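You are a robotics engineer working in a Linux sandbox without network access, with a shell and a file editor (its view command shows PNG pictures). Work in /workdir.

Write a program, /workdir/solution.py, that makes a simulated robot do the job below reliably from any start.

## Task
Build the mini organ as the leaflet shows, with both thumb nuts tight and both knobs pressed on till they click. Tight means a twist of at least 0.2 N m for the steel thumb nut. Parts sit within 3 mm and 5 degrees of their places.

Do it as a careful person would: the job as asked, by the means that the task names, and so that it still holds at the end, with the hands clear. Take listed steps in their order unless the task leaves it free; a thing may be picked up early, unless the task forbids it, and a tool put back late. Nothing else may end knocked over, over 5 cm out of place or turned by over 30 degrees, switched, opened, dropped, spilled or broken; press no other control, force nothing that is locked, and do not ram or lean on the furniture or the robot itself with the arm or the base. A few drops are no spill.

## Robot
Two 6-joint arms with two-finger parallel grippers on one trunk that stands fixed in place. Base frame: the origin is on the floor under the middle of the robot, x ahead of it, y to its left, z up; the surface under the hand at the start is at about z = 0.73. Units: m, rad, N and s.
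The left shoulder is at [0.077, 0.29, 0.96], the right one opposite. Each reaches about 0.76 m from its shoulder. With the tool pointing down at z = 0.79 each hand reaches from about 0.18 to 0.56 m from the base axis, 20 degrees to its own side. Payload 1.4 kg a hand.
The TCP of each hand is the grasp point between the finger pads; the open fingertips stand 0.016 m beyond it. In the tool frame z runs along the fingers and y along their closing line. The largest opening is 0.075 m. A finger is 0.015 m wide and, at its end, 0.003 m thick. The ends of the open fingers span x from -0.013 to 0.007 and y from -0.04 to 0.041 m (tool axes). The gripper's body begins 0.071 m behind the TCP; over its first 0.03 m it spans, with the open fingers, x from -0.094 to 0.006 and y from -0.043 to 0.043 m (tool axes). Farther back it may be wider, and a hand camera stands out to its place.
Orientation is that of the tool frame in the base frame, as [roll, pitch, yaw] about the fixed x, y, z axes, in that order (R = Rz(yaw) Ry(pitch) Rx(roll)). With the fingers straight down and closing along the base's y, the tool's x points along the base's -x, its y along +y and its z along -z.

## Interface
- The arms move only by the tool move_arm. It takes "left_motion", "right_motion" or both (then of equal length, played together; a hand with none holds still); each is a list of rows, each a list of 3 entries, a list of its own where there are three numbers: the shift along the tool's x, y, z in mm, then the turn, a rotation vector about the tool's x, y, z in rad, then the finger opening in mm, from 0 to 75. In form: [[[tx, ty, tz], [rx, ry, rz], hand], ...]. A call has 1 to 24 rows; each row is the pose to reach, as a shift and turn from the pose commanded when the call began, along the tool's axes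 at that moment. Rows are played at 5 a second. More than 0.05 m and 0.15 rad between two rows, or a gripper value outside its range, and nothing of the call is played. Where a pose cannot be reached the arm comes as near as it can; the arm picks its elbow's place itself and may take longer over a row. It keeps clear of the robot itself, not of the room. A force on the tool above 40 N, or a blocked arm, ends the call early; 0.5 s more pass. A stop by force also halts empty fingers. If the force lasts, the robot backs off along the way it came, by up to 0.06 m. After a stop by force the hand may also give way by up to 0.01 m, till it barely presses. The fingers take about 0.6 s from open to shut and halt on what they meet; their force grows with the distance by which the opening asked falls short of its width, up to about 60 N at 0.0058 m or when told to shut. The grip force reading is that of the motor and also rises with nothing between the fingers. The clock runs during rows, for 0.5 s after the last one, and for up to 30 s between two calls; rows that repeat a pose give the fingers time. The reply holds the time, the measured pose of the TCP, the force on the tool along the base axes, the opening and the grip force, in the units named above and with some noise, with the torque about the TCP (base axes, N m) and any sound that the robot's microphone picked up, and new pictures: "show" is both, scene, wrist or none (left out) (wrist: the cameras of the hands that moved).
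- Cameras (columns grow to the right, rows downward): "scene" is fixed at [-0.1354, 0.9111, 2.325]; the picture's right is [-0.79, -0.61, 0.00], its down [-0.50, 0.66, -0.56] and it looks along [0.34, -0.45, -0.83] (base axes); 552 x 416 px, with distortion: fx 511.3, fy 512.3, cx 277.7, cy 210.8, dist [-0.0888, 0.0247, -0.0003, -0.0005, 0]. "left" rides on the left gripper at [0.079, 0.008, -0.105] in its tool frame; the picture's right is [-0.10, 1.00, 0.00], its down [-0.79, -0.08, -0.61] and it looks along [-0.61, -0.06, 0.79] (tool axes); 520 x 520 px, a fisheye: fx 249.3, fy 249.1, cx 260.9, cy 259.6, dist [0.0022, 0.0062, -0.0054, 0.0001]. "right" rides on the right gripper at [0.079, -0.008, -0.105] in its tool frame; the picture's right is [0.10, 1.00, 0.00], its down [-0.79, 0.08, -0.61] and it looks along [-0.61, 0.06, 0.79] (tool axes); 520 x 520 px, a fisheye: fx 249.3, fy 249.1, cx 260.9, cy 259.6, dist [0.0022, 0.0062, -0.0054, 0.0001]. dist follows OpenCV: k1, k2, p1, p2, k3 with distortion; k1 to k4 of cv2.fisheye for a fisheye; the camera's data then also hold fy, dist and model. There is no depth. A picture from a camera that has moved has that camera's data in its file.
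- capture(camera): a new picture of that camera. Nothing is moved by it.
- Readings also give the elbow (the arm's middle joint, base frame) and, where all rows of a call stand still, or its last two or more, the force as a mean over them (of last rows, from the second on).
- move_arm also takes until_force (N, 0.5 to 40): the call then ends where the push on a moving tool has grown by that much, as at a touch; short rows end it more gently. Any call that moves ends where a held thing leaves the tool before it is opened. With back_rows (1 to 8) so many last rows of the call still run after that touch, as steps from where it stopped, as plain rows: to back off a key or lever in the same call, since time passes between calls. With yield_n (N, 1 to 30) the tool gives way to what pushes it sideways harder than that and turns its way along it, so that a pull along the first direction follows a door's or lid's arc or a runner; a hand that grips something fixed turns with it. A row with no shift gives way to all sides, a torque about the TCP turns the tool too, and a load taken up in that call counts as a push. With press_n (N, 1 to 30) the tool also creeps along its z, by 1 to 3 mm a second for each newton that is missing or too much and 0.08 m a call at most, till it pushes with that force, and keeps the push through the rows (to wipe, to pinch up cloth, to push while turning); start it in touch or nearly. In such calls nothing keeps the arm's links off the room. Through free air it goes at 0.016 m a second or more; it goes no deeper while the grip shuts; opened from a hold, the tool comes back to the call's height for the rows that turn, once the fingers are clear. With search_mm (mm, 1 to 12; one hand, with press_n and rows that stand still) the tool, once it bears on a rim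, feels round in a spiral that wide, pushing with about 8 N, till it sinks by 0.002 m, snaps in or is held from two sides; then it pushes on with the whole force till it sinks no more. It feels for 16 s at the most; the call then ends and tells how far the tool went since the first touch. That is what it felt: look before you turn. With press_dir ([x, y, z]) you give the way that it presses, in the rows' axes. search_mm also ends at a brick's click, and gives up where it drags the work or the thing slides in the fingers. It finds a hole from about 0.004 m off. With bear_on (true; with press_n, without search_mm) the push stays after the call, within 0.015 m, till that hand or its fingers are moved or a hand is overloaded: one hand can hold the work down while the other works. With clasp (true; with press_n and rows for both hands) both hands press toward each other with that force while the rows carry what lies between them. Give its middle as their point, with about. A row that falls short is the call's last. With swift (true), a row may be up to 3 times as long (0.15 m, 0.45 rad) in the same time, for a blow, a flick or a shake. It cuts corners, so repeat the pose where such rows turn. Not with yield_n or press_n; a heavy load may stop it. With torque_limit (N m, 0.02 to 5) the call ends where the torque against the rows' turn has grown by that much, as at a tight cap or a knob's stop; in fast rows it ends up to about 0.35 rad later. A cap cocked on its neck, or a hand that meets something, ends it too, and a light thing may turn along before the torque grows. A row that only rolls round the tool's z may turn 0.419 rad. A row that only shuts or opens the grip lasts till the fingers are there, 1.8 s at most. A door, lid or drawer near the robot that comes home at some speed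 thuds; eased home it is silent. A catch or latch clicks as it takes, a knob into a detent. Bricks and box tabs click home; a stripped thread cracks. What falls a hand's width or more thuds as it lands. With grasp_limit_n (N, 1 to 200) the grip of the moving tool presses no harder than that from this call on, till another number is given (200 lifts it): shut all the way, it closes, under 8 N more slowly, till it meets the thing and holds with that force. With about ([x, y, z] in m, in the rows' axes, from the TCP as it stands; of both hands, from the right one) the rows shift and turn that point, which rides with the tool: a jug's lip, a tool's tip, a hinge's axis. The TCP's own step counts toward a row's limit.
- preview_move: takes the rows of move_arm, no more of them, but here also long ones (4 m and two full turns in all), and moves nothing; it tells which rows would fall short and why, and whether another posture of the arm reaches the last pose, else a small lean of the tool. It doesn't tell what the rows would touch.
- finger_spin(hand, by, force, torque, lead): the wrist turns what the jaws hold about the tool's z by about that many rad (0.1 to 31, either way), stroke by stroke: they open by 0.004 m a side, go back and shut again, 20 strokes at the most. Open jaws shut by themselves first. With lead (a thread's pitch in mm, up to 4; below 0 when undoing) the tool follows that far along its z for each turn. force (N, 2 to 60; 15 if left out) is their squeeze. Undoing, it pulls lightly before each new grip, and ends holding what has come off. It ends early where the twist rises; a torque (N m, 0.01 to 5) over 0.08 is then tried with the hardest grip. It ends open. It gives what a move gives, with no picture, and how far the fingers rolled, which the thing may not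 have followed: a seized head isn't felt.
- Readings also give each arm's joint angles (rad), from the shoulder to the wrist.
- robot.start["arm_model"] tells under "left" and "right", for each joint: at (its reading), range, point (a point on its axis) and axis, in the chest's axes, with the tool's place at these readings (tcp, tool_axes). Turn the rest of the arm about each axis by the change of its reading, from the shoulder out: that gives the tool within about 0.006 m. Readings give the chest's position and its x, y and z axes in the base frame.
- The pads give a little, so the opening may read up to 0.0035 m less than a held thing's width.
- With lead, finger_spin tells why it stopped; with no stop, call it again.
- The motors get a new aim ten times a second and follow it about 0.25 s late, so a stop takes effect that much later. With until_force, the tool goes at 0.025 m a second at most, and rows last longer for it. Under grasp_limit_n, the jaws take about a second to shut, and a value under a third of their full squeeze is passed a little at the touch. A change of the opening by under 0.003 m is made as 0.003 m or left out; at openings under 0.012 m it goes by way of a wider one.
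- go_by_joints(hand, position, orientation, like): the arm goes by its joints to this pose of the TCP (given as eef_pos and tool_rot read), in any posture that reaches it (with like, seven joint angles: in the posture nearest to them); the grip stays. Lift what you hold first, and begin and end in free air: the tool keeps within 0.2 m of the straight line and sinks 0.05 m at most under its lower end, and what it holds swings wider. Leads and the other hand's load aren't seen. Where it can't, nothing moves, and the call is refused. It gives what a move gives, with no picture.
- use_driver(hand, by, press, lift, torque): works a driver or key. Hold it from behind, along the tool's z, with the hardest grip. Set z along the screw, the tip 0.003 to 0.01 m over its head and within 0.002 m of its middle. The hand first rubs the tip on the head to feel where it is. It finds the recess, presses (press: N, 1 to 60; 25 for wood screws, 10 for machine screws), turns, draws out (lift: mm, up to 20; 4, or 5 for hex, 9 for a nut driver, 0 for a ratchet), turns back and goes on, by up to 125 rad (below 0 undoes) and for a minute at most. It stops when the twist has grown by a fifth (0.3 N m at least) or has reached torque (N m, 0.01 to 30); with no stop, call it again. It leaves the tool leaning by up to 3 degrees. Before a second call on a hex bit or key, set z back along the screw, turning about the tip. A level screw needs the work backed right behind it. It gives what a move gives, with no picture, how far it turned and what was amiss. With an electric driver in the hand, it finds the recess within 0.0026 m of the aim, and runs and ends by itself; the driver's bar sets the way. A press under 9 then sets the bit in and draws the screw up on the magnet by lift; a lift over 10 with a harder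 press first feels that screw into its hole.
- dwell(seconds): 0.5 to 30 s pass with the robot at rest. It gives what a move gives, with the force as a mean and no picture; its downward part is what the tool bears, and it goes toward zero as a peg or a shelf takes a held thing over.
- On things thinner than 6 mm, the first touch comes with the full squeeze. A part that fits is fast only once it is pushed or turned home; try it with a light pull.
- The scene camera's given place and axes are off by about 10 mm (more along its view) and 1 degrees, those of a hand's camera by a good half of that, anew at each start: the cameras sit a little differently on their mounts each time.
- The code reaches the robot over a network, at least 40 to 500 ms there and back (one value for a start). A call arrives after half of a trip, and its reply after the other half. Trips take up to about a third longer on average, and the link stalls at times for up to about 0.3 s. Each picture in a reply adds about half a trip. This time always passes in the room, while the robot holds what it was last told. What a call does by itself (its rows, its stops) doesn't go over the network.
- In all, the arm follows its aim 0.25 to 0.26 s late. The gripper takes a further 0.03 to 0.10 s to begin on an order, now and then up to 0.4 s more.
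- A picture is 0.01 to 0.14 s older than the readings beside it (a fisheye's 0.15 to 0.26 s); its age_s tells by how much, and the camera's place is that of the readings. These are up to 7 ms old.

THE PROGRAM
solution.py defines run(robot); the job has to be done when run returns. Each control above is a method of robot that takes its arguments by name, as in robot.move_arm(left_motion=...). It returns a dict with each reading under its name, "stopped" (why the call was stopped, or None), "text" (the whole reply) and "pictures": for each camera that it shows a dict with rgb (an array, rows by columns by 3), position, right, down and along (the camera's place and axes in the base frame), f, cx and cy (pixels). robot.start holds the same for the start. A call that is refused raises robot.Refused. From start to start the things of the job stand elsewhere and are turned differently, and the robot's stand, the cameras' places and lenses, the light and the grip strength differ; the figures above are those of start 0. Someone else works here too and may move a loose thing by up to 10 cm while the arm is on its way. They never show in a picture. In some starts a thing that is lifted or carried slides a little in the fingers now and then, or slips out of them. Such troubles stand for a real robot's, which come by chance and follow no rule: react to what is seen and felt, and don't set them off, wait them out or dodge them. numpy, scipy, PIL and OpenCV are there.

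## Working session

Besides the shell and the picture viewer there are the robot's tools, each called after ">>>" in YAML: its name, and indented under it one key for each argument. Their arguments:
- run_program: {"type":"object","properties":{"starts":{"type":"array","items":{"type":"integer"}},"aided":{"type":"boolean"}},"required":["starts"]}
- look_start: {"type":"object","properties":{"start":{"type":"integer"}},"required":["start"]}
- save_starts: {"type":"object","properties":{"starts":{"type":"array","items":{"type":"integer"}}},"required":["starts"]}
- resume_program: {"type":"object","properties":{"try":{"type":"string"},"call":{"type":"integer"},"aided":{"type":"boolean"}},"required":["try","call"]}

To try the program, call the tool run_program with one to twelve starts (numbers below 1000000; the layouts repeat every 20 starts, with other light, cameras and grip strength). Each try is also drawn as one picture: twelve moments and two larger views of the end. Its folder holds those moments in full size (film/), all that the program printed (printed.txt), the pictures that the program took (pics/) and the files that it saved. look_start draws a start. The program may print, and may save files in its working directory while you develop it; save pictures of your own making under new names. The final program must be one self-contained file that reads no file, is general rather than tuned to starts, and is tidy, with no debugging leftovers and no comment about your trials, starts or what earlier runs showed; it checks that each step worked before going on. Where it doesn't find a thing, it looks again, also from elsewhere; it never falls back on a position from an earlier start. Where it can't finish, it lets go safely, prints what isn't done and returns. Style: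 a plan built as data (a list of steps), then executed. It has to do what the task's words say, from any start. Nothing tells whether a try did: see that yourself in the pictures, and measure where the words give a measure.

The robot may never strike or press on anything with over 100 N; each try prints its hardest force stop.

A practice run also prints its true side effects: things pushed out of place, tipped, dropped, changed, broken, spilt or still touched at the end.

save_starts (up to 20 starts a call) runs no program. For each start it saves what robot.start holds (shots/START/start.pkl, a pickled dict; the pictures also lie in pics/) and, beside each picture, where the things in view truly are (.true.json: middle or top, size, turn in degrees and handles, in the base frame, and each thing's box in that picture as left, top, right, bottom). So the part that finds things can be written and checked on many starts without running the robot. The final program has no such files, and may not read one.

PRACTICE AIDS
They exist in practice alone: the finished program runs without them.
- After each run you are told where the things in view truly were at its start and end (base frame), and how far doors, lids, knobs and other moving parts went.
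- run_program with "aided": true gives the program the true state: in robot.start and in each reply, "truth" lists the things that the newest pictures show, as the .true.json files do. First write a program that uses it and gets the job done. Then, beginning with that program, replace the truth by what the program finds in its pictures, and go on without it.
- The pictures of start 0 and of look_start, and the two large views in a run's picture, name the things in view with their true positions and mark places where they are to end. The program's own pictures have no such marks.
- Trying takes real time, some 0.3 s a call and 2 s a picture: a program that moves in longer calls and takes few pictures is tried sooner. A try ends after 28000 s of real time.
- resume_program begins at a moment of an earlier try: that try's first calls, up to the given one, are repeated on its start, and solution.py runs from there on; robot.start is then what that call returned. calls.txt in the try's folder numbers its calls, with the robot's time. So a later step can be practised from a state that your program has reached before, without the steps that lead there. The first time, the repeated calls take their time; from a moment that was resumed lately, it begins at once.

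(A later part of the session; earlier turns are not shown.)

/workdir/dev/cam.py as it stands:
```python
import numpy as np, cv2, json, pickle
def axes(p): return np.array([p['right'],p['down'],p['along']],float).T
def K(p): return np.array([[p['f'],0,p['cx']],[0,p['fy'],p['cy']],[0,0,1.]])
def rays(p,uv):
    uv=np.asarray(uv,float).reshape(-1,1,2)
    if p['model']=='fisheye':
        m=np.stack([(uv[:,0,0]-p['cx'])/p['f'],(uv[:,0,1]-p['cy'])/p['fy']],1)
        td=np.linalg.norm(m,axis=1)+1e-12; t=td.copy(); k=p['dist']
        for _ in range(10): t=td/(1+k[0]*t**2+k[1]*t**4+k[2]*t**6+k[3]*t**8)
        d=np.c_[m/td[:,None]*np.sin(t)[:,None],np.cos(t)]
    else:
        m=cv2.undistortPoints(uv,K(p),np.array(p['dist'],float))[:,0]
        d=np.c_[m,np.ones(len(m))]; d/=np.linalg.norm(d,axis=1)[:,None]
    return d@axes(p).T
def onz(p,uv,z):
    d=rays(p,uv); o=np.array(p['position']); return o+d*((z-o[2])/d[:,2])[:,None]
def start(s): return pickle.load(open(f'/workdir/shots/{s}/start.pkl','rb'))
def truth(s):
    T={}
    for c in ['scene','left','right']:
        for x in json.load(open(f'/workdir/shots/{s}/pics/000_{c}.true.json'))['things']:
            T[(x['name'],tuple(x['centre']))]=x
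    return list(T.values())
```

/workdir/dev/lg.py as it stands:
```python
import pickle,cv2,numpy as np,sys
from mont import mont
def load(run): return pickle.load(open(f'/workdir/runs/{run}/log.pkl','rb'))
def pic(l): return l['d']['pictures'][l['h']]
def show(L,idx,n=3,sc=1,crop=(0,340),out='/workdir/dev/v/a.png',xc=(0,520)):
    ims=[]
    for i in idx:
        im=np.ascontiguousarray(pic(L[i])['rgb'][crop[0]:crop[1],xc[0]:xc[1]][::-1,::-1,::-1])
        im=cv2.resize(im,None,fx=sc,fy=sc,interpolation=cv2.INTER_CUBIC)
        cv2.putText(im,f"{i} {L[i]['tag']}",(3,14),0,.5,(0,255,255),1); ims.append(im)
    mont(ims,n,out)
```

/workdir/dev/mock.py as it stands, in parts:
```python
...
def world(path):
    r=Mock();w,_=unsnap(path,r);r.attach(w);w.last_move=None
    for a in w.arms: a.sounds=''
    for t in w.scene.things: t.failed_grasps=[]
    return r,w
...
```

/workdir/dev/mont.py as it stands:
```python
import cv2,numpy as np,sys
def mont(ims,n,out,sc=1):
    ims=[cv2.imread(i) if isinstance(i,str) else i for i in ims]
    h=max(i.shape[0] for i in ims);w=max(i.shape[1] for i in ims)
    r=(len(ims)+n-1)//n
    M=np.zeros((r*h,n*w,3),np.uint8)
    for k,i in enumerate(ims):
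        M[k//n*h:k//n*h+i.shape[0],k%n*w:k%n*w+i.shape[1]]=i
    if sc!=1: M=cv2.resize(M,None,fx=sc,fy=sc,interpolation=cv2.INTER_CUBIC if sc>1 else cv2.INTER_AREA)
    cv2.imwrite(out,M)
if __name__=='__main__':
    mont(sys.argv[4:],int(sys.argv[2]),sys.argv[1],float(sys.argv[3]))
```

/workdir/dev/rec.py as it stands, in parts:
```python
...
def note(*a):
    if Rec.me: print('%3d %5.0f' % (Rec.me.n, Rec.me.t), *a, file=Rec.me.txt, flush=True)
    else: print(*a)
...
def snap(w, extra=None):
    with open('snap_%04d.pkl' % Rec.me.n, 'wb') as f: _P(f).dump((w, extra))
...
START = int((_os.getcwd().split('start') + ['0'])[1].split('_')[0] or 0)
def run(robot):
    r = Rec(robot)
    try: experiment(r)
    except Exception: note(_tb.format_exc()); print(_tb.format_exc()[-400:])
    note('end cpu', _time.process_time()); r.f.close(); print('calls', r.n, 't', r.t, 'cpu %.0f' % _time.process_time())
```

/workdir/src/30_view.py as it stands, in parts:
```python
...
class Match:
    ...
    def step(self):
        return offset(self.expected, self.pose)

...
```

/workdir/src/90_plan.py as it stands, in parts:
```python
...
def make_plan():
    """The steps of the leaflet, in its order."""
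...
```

```bash
cd /workdir; cat src/70*; cat dev/mock.py
```

```text
# ---------------------------------------------------------------- choosing grasps and places

# A grasp has the tool's pose in the thing's frame, the width that it spans, its cost, how the thing
# has to lean when it is put down, and the kind that it is after that.
Grasp = namedtuple('Grasp', 'tool width cost rest outcome')
Move = namedtuple('Move', 'cost thing arm grasp taken place seat')
HOVER = 70.


def holds(kind):
    """Where an upright thing may be taken: the fingertips' place, the width there, the tool's yaw, and a cost."""
    if kind in WHITE_KEYS:
        left, right = TAIL_CUTS[kind]
        middle, width = (right - left) / 2, 22.3 - left - right
        return ([((x, middle, z), width, 0, cost) for x, z, cost in ((-12, 4, 0), (-2, 4, 0.1), (-8, 9.5, 0.15), (22, 5, 0.4), (52, 4, 0.9))]
                + [((-48, 0, 5), 22.3, 0, 0.9)])
    return {
        'black key': [((x, 0, z), 10.3, 0, cost) for x, z, cost in ((0, 17.5, 0), (-25, 17.5, 0.5), (33, 6, 0.9))],
        'strip': [((0, y, 0.8), 13.8, 90, abs(y) / 80) for y in (0, 25, -25, 50, -50)],
        'board': [((0, 0, 7), 23.8, 0, 0), ((0, 0, 6), 13.6, 90, 0.1)],
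        'cover': [((0, y, z), 58.5, 90, abs(y) / 70 + z / 30) for y in (0, 23.5, -23.5, 50, -50, 80, -80) for z in (2.5, 5.2)],
        'nut': [((0, 0, 4.5), 24, yaw, 0) for yaw in range(0, 180, 30)],
        'knob': [((0, 0, 4.5), 21.5, yaw, 0) for yaw in range(0, 180, 30)],
        'case': [((-89, y, 14), 6, 90, 0) for y in (0, 20, -20, 40, -40, 60, -60)]
        + [((x, y, 22), 23.2, 0, 0.3) for x in (-78, -45, -10) for y in (106.1, -106.1)],
    }[kind]


def upright_grasps(kind):
    for (tips, width, yaw, cost), flip, pitch in itertools.product(holds(kind), (0, 180), (-20, -10, 0, 5, 10, 20, 30, 38, 45)):
        tool = shift(*tips) @ shift(z=5 * abs(np.sin(pitch * DEG))) @ pointing((yaw + flip) * DEG, pitch * DEG) @ shift(z=-FINGER_TIP)
        if all(gripper_shape(round(width + 2)).distance(apply(inverse(tool @ shift(x)), SHAPES[kind].points)).min() > 0 for x in (-2, 2)):
            yield Grasp(tool, width, cost + (abs(pitch) / 12 if kind in ROUND else abs(pitch - 4) / 70), np.eye(4), kind)


# How a toppled part is taken, in its upright frame: the point between the pads, how far the tips go beyond it,
# the way that they close, the width, and the leans from which the part falls upright by itself.
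TOPPLED_HOLDS = {
    **dict.fromkeys(WHITE_KEYS, [((x, 0, 8), 3, (0, 0, 1), 16, (32,)) for x in (-42, -5)]),
    'black key': [((-13, 0, 21.4), 0.5, (0.987, 0, 0.16), 67, (3, 10))],
    'nut': [((0, 0, 8.5), 5, (1, 0, 0), 24, (15, 30))],
    'knob': [((0, 0, 8), 5, (1, 0, 0), 21.5, (15, 30))],
}


def toppled_grasps(kind):
    """The grasps that set a toppled part upright, and those that only move it to where that is easier."""
    part, frame = TOPPLED[kind]
    for (point, depth, closing, width, leans), flip, pitch in itertools.product(TOPPLED_HOLDS[part], (1, -1), (-37, -28, -15, 0, 15, 30, 44)):
        across = flip * frame[:3, :3] @ closing
        tool = shift(*apply(frame, point)) @ pointing(np.arctan2(-across[0], across[1]), pitch * DEG) @ shift(z=depth - FINGER_TIP)
        yield Grasp(tool, width, 5 + abs(pitch) / 50, np.eye(4), kind)
        for angle in leans:
            rest = turn(*unit(np.cross(UP, frame[:3, 2])) * angle * DEG) @ inverse(frame)
            rest = shift(z=-apply(rest, SHAPES[kind].corners)[:, 2].min()) @ rest
            if apply(rest @ tool, gripper_shape(round(width)).corners)[:, 2].min() > 1:
                yield Grasp(tool, width, (pitch / 50) ** 2 + (np.pi - lean(rest @ tool)) ** 2 + angle / 60, rest, part)


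@lru_cache(maxsize=None)
def grasps(kind):
    return list(toppled_grasps(kind) if kind in TOPPLED else upright_grasps(kind))


def askew(grasp, yaw, roll):
    """The tool's pose for taking a thing at a slant, which the closing fingers then straighten."""
    tips = shift(*apply(grasp.tool, (0, 0, FINGER_TIP)))
    return tips @ turn(z=yaw * DEG) @ turn(*np.cross(grasp.tool[:3, 1], UP) * roll * DEG) @ inverse(tips) @ grasp.tool


class Planner:
    """Finds the arm and the grasp that take a thing to its seat, or to a spot from which that can be done."""

    SLANTS = [(yaw, roll) for yaw in (0, 18, -18, 36, -36, 54, -54) for roll in (0, 15, -15)]
    DETOUR = 2.

    def __init__(self, scene, arms):
        self.scene, self.arms = scene, arms

    def room(self, tool, gap, bodies):
        """How far the gripper stays from some bodies, each a kind and a pose; up to 12 mm."""
        gripper, least = gripper_shape(round(gap)), 12.
        for kind, frame in bodies:
            shape, between = OBSTACLES[kind], inverse(frame) @ tool
            if length(between[:3, 3] - shape.middle) < shape.radius + 170:
                points = apply(between, gripper.points)
                points = points[shape.bounds.distance(points) < 12]
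                if len(points):
                    least = min(least, shape.distance(points).min(), gripper.distance(apply(inverse(between), shape.points)).min())
        corners = apply(tool, gripper.corners)
        return least if (corners[:, 2] > self.scene.mat.floor(corners)).all() else -1.

    def others(self, thing):
        return [(other.kind, other.pose) for other in self.scene.things if other is not thing]

    def opening(self, thing, frame, tool, width):
        """The opening that leaves the fingers most room around a thing at a pose, and that room."""
        bodies, best = self.others(thing) + [(thing.kind, frame)], (width + 6, -9.)
        for gap in sorted({min(WIDE_OPEN, width + extra) for extra in (26, 18, 12, 7)}, reverse=True):
            if best[1] < (gap - width) / 2:
                best = max(best, (gap, self.room(frame @ tool, gap, bodies)), key=lambda option: option[1])
        return best

    def drop(self, thing, seat, grasp, heights):
        """The first of some heights over its seat at which the fingers have room to let the thing go; else endless."""
        return next((height for height in heights
                     if self.room(self.scene.case.pose @ shift(z=height) @ seat @ grasp.tool, grasp.width + 4, self.others(thing)) > 0), np.inf)

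    @staticmethod
    def strain(arm, tools):
        high = tools.copy()
        high[..., 2, 3] = TRAVEL_HEIGHT
        return np.maximum(arm.strain(tools), 0.3 * arm.strain(high)).reshape(tools.shape[:-2])

    def pickups(self, thing, slants, choice=None):
        """All ways to take the thing up, as moves that lead nowhere yet."""
        options = [(grasp, askew(grasp, *slant), length(slant) / 12) for grasp in choice or grasps(thing.kind) for slant in slants]
        tools = thing.pose @ np.array([option[1] for option in options])
        strains = np.array([self.strain(arm, tools) for arm in self.arms]) + [option[2] for option in options]
        for failed in thing.failed_grasps:
            strains += 1 + 3 / (1 + (((tools - thing.pose @ failed) * (2, 2, 2, 1 / 15)) ** 2).sum((1, 2)))
        strains[:, tools[:, 2, 2] > -0.55] = np.inf
        moves = []
        for number in np.argsort(strains.min(0) + [option[0].cost for option in options])[:70]:
            grasp, taken, _ = options[number]
            room = self.opening(thing, thing.pose, taken, grasp.width)[1] if np.isfinite(strains[:, number]).any() else 0
            if room > 1:
                moves += [Move(strain + grasp.cost + max(0, 4 / room - 0.8), thing, arm, grasp, taken, None, None)
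                          for arm, strain in zip(self.arms, strains[:, number]) if np.isfinite(strain)]
        return moves

    def seatings(self, thing, seat):
        """All ways to set the thing on its seat, as moves that start nowhere yet."""
        part, moves = thing.part, []
        turns = 12 if part in ROUND else 2 if part in ('strip', 'board') else 1
        seats = np.array([seat @ turn(z=2 * np.pi * number / turns) for number in range(turns)])
        tools = (self.scene.case.pose @ seats)[:, None] @ np.array([grasp.tool for grasp in grasps(part)])
        drops = (0, 3, 6.8) if part in WHITE_KEYS else (0, 2)
        for arm in self.arms:
            for grasp, strains in zip(grasps(part), self.strain(arm, tools).T):
                for number in np.argsort(strains)[:min(4, np.isfinite(strains).sum())]:
                    cost = 1.5 * strains[number] + 2 * grasp.cost + self.drop(thing, seats[number], grasp, drops) / 10
                    if np.isfinite(cost):
                        moves.append(Move(cost, thing, arm, grasp, None, None, seats[number]))
                        break
        return moves

    def spots(self, thing, outcome, reserved):
        """The free places on the mat for what a thing will be, and a cost for how tight each is."""
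        mat, shape = self.scene.mat, SHAPES[outcome]
        free = ((mat.inside(mat.cells) > -4) & (mat.cells[..., 0] > CHEST_FRONT + 25)).astype(np.uint8)
        for corners in [apply(frame, SHAPES[kind].corners) for kind, frame in self.others(thing)] + reserved:
            cv2.fillConvexPoly(free, cv2.convexHull(np.round((corners - mat.cells[0, 0])[:, :2] / mat.CELL).astype(np.int32)), 0)
        clear = cv2.distanceTransform(free, cv2.DIST_L2, 3) * mat.CELL
        outline = np.array(list(itertools.product(*(np.linspace(low, high, int(2 + (high - low) / 18))
                                                    for low, high in zip(shape.low[:2], shape.high[:2])), [0])))
        stride = 6 if thing.part in ROUND else 3
        cells = np.argwhere(clear[::stride, ::stride] > 14) * stride
        frames, costs = [], []
        for yaw in np.arange(0, 360, 30 if thing.part in ROUND else 15) * DEG + heading(mat.frame):
            steps = np.round(apply(turn(z=yaw), outline)[:, :2] / mat.CELL).astype(int) @ (1, clear.shape[1])
            gaps = clear.take(steps[:, None] + cells @ (clear.shape[1], 1), mode='clip').min(0)
            kept = (gaps > 13) & ((gaps < 26) | (cells % 6 == 0).all(1))
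            frames += [flat(*mat.cells[row, column], yaw) for row, column in cells[kept]]
            costs += list(((36 if outcome == thing.kind else 70) - gaps[kept]).clip(0) / 12)
        return np.reshape(frames, (-1, 4, 4)), np.array(costs)

    def cheapest_at(self, moves, frames):
        """For each frame, the least cost of one of the moves with the thing put there, and that move's number."""
        tools = [move.grasp.rest @ move.grasp.tool for move in moves]
        rows = 2 if moves[0].grasp.outcome in ROUND else slice(3)
        unlike = {(moves[n].arm, *tools[n][rows, :3].round(2).flat, round(tools[n][1, 3] / 120)): n
                  for n in np.argsort([-move.cost for move in moves])}
        best = list(unlike.values())
        costs = np.array([moves[n].cost + self.strain(moves[n].arm, frames @ tools[n]) for n in best])
        return costs.min(0), np.array(best)[costs.argmin(0)]

    def reach_cost(self, frames):
        """How hard it is to work straight down on the studs and shafts, with the case at each of the frames."""
        total = 0
        for x, y, toll in ((STUD_X, STUD_Y, 1), (SHAFT_X, SHAFT_Y, 0.12)):
            for side in (1, -1):
                total += np.min([arm.strain(frames @ shift(x, side * y, 85) @ pointing(-0.3 * arm.side, pitch * DEG)) + pitch * toll
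                                 for arm in self.arms for pitch in (0, 5, 10, 20)], axis=0).clip(0, 20)
        return total

    @staticmethod
    def swept(thing, frame):
        """The corners of the area that a thing crosses as it slides to a frame, with a margin."""
        corners = thing.shape.bounds.corners + 15 * np.sign(thing.shape.bounds.corners)
        return np.vstack([apply(thing.pose, corners), apply(frame, corners)])

    def in_the_way(self, thing, frame):
        hull = ConvexHull(self.swept(thing, frame)[:, :2]).equations
        return [other for other in self.scene.things if other is not thing and not other.parent
                and (apply(other.pose, other.shape.points)[:, :2] @ hull[:, :2].T + hull[:, 2]).max(1).min() < 0]

    def handy_place(self):
        """Where the case is best worked on, weighing the reach against the trouble of getting it there."""
        case = self.scene.case
        steps = np.array(list(itertools.product(range(-140, 1, 10), range(-130, 131, 10))))
        frames = np.array([shift(*step) @ case.pose for step in steps])
        costs = self.reach_cost(frames) + np.linalg.norm(steps, axis=1) / 100 + steps.any(1)
        costs[[self.scene.mat.inside(apply(frame, case.shape.bounds.corners)).min() < -7 or frame[0, 3] < 335 for frame in frames]] += 99
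        return min((cost + sum(0.7 + (other.kind in WHITE_KEYS) for other in self.in_the_way(case, frame)), n, frame)
                   for n, (cost, frame) in enumerate(zip(costs, frames)) if cost < costs.min() + 4)[2]

    def plan_pull(self, frame):
        """The best move that draws the case to a frame, held where the pull does not turn it; or None."""
        case = self.scene.case
        way = unit((inverse(case.pose) @ frame)[:3, 3])
        ahead = [grasp._replace(cost=grasp.cost + abs(np.cross(way, tips)[2]) / 20)
                 for grasp in grasps('case') for tips in [apply(grasp.tool, (0, 0, FINGER_TIP))] if way @ tips > 70]
        moves = [move._replace(cost=move.cost + self.strain(move.arm, frame @ move.grasp.tool), place=frame)
                 for move in self.pickups(case, self.SLANTS[:1], ahead)]
        return min((move for move in moves if np.isfinite(move.cost)), key=lambda move: move.cost, default=None)

    def plan_rake(self, thing):
        """The best move that draws a far thing nearer with both fingertips behind it, or None."""
        middle, moves = apply(thing.pose, thing.shape.middle), []
        across = wrapped(2 * heading(thing.pose) + np.pi * (thing.part in KEYS)) / 2
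        behind = flat(*middle[:2], self.scene.mat.floor(middle) + 6, across)
        behind = behind @ shift(apply(inverse(behind) @ thing.pose, thing.shape.corners)[:, 0].max() + 20)
        for step in itertools.product(range(-200, -20, 25), (0, 25, -25, 50, -50)):
            place = shift(*step) @ thing.pose
            others = self.in_the_way(thing, place)
            if self.scene.case not in others and self.scene.mat.inside(apply(place, thing.shape.corners)).min() > 0:
                for arm, pitch in itertools.product(self.arms, (10, 20, 30, 38)):
                    tool = behind @ pointing(0, pitch * DEG) @ shift(z=-FINGER_TIP)
                    cost = arm.strain([tool, shift(*step) @ tool]).sum() + len(others) + abs(step[1] / step[0]) * 4 + pitch / 50
                    cost += abs(length((place[:3, 3] - arm.chain.points[0])[:2]) - 400) / 15
                    if np.isfinite(cost) and self.room(tool, WIDE_OPEN, self.others(None)) > 1:
                        moves.append(Move(cost, thing, arm, None, inverse(thing.pose) @ tool, place, None))
        return min(moves, key=lambda move: move.cost, default=None)

    def plan_put(self, pickups, seatings, reserved):
        """The best of the pickups with a free spot to end at, from which the thing can be taken on; or None."""
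        thing, outcome = pickups[0].thing, pickups[0].grasp.outcome
        frames, costs = self.spots(thing, outcome, list(reserved))
        if not len(frames):
            return None
        first, numbers = self.cheapest_at(pickups, frames)
        if not seatings or outcome in TOPPLED:
            seatings = [Move(grasp.cost, thing, arm, grasp._replace(rest=np.eye(4)), None, None, None)
                        for arm in self.arms for grasp in grasps(outcome) if grasp.outcome == thing.part]
        costs += first + self.cheapest_at(seatings, frames)[0].clip(0, 12) + self.DETOUR
        costs += sum(np.linalg.norm((frames - end.pose)[:, :2, 3], axis=1) for end in (thing, self.scene.case)) / 1500
        for number in np.argsort(costs)[:min(300, np.isfinite(costs).sum())]:
            move = pickups[numbers[number]]._replace(cost=costs[number], place=frames[number])
            if self.room(move.place @ move.grasp.rest @ move.grasp.tool, move.grasp.width + 7, self.others(thing)) > 3:
                return move
        return None

    def plan(self, thing, seat, reserved=(), beat=np.inf):
        """The best next move for a thing, or None. Without a seat it is only put out of the reserved areas."""
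        pickups = self.pickups(thing, self.SLANTS[:1])
        if min((move.cost for move in pickups), default=9) > 2.5:
            pickups += self.pickups(thing, self.SLANTS[1:])
        seatings = [] if seat is None else self.seatings(thing, seat)
        moves = [pickup._replace(cost=pickup.cost + seating.cost, seat=seating.seat) for pickup in pickups for seating in seatings
                 if pickup.arm is seating.arm and pickup.grasp is seating.grasp]
        for outcome in sorted({thing.part, thing.kind} if seatings or seat is None else ()):
            some = [move for move in pickups if move.grasp.outcome == outcome]
            least = min((move.cost for move in some), default=np.inf) + min((move.cost for move in seatings), default=0)
            if least + self.DETOUR < min([move.cost for move in moves] + [beat]):
                moves += filter(None, [self.plan_put(some, seatings, reserved)])
        return min((move for move in moves if move.cost < beat), key=lambda move: move.cost, default=None)

    def plan_strokes(self, tool_at):
        """The arm that can best turn a nut, and the yaws at which its clockwise strokes begin and end."""
        yaws, options = np.arange(2 * np.pi, -2 * np.pi, -0.1), []
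        for arm in self.arms:
            strains = self.strain(arm, np.array([tool_at(yaw) for yaw in yaws]))
            for count in range(14, 38):
                worst = np.lib.stride_tricks.sliding_window_view(strains, count).max(1)
                options.append((worst.min() + 100 / count, arm, yaws[worst.argmin()], yaws[worst.argmin() + count - 1]))
        cost, *best = min(options, key=lambda option: option[0])
        return best if np.isfinite(cost) else None


"""smoke test without pictures: mock.py run snap"""
from core import *
import types
exec(open('rec.py').read().split('class _P')[1].join(['import pickle as _pk\nclass _P','']).split('def snap')[0])
np.set_printoptions(precision=1,suppress=True,linewidth=200)
class Mock:
    class Refused(Exception): pass
    def __init__(s): s.t=0;s.n=0;s.turned=0
    def attach(s,w): s.w=w;s.d=dict(w.arms[0].reply);s.cmd={a.name:a.command for a in w.arms}
    def capture(s,camera): return dict(pictures={camera:None})
    def move_arm(s,**kw):
        h='left' if 'left_motion' in kw else 'right';a=s.w.arms[h=='right'];rows=kw[h+'_motion'];assert 1<=len(rows)<=24,len(rows)
        P=[s.cmd[h]]+[nudged(s.cmd[h],np.r_[r[0],r[1]]) for r in rows];k=3 if kw.get('swift') else 1
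        for p,q in zip(P,P[1:]): o=offset(p,q);assert length(o[:3])<=50*k and length(o[3:])<=.15*k,(o,kw.keys())
        assert 0<=rows[-1][2]<=75
        s.cmd[h]=c=P[-1];j=a.chain.solve(c)[0];s.t+=.2*len(rows)+1;s.n+=1;gap=rows[-1][2]
        fr=sys._getframe()
        while fr and 'move' not in fr.f_locals: fr=fr.f_back
        if gap==0 and fr: gap=fr.f_locals['move'].grasp.width-1
        if kw.get('torque_limit'): s.turned+=1
        if gap>60: s.turned=0
        s.d=dict(s.d,stopped=None,text='',pictures={h:None} if kw.get('show') else {},t=s.t,heard='snap' if s.n%2 else '',**{h+'_eef_pos':c[:3,3]/1000,h+'_tool_rot':Rotation.from_matrix(c[:3,:3]).as_euler('xyz'),h+'_finger_gap':gap/1000,h+'_joint angles':np.insert(j,2,0),h+'_wrist_torque':[0,0,.6*(s.turned>5)]})
        return s.d
def _look(self,arm,target=None,search=False): arm.picture();return types.SimpleNamespace(found=set(self.scene.things),matches={})
Watcher.look=_look
def world(path):
    r=Mock();w,_=unsnap(path,r);r.attach(w);w.last_move=None
    for a in w.arms: a.sounds=''
    for t in w.scene.things: t.failed_grasps=[]
    return r,w
if __name__=='__main__':
    r,w=world(sorted(glob.glob('/workdir/runs/%s/snap*'%sys.argv[1].replace('.','_start')))[0]);START=int(sys.argv[3])
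    exec(open(sys.argv[2]).read());import core;[setattr(core,k,v) for k,v in list(globals().items()) if k.isupper()];snap=lambda *a:0;w.survey=lambda:0;Builder=lambda r:w
    experiment(r);print('done',r.n,r.t)
```

```bash
cd /workdir/dev; cat core.py | head -30; sed -i 's/^def run(robot):/_run = run\ndef run(robot):/' rec.py
cat > x4.py <<'E'
T_MAX = 2600
_attempt = attempt
def attempt(robot, builder, step):
    note('STEP', step.name)
    if robot.t > T_MAX and 'hands' not in step.name: return False
    ok = _attempt(robot, builder, step); snap(builder); return ok
def experiment(r): _run(r)
E
cat > mock2.py <<'E'
"""whole plan without pictures: mock2.py run.start ..."""
from mock import *
import core, time, io, contextlib, traceback
for arg in sys.argv[1:]:
    r,w=world(sorted(glob.glob('/workdir/runs/%s/snap*'%arg.replace('.','_start')))[0]);w.scene.surveyed=True;w.scene.last_loss=None
    t0=time.process_time();log=io.StringIO();times=[]
    with contextlib.redirect_stdout(log):
        plan=make_plan()[1:]
        try:
            while plan and attempt(r,w,plan[0]): plan.pop(0);times.append(int(r.t))
        except Exception: print(traceback.format_exc());sys.stderr.write(traceback.format_exc())
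    open('/tmp/mock_%s.txt'%arg,'w').write(log.getvalue())
    print(arg,'left',len(plan),plan and plan[0].name,'calls',r.n,'t %.0f'%r.t,'cpu %.0f'%(time.process_time()-t0),'picks',log.getvalue().count('shut'),[l for l in log.getvalue().split('\n') if l.startswith('Trouble')][:2],flush=True)
E
ls ../runs | tr '\n' ' '; nproc; python mock2.py 011.1
```

```text
import os
os.environ.setdefault('OPENBLAS_NUM_THREADS','1')
import glob,time,sys,pickle
for _f in sorted(glob.glob('/workdir/src/[0-9]*.py')): exec(compile(open(_f).read(),_f,'exec'))
from lg import load,pic,show
from mont import mont
import cam
np.set_printoptions(precision=2,suppress=True,linewidth=200)
def draw(picture,matches,sc=2,crop=(0,360),xc=(0,520),label='',gamma=.75):
    im=cv2.resize(np.ascontiguousarray((255*(picture['rgb'][...,::-1]/255.)**gamma).astype(np.uint8)),None,fx=sc,fy=sc,interpolation=cv2.INTER_CUBIC)
    for m in matches:
        if not len(m.index): continue
        uv=m.search_lines()[0]; hits=getattr(m,'hits',np.zeros(len(uv)))
        for q,hh in zip(uv,hits):
            cv2.circle(im,tuple(np.round(((q+.5)*sc-.5)*8).astype(int)),7,(0,255,0) if hh>.5 else (255,0,255),-1,cv2.LINE_AA,3)
    im=np.ascontiguousarray(im[int(crop[0]*sc):int(crop[1]*sc),int(xc[0]*sc):int(xc[1]*sc)][::-1,::-1]); cv2.putText(im,label,(3,14),0,.5,(0,255,255),1)
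    return im
PC=dict(mat=(60,110,60),table=(120,190,220),brown=(30,60,110),orange=(0,140,255),felt=(160,60,200),red=(0,0,255),green=(0,255,0),blue=(255,120,0),white=(255,255,255),steel=(255,255,0),black=(90,0,90))
def classes(v,crop=(0,360)):
    im=sum(v.chances[k][...,None]*np.array(c) for k,c in PC.items()).clip(0,255).astype(np.uint8)
    return np.ascontiguousarray(im[crop[0]:crop[1]][::-1,::-1])
def records(run):
    f=open(glob.glob('/workdir/runs/%s/rec.pkl'%run)[0],'rb');out=[]
    while True:
        try: out.append(pickle.load(f))
        except Exception: return out
def undo(d): return dict(d,pictures={k:dict(v,rgb=cv2.imdecode(v['rgb'],1)) for k,v in d['pictures'].items()})
class Replay:
    class Refused(Exception): pass
    def __init__(s,run,n=0):
002_start1 003_start14 004_start11 005_start11 005_start12 005_start4 006_start18 007_start11 008_start0 008_start1 008_start10 008_start11 008_start12 008_start14 008_start15 008_start18 008_start19 008_start2 008_start3 008_start8 009_start0 009_start1 009_start11 009_start14 010_start20 010_start21 010_start22 010_start23 011_start0 011_start1 011_start11 011_start12 011_start14 011_start18 011_start19 011_start2 011_start3 011_start4 011_start8 012_start0 012_start1 012_start12 012_start13 012_start14 012_start18 012_start3 012_start4 012_start5 012_start6 012_start7 012_start9 2
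011.1 left 22 draw the case within reach calls 0 t 0 cpu 1 picks 0 []Traceback (most recent call last):
  File "/workdir/dev/mock2.py", line 10, in <module>
    while plan and attempt(r,w,plan[0]): plan.pop(0);times.append(int(r.t))
                   ~~~~~~~^^^^^^^^^^^^^
  File "/workdir/src/90_plan.py", line 33, in attempt
    step.action(builder, *step.arguments)
    ~~~~~~~~~~~^^^^^^^^^^^^^^^^^^^^^^^^^^
  File "/workdir/src/88_building.py", line 35, in bring_near
    if move and self.pick(move):
                ~~~~~~~~~^^^^^^
  File "/workdir/src/85_handling.py", line 37, in pick
    if self.approach(move):
       ~~~~~~~~~~~~~^^^^^^
  File "/workdir/src/85_handling.py", line 15, in approach
    self.give_way_to(arm)
    ~~~~~~~~~~~~~~~~^^^^^
  File "/workdir/src/80_worker.py", line 32, in give_way_to
    other.park()
    ~~~~~~~~~~^^
  File "/workdir/src/60_motion.py", line 179, in park
    self.travel(rest)
    ~~~~~~~~~~~^^^^^^
  File "/workdir/src/60_motion.py", line 131, in travel
    return self.go(*above, tool, **options)
           ~~~~~~~^^^^^^^^^^^^^^^^^^^^^^^^^
  File "/workdir/src/60_motion.py", line 117, in go
    end = self.chain.forward(joints.clip(*self.usable))[0]
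                                          ^^^^^^^^^^^
AttributeError: 'Arm' object has no attribute 'usable'
```

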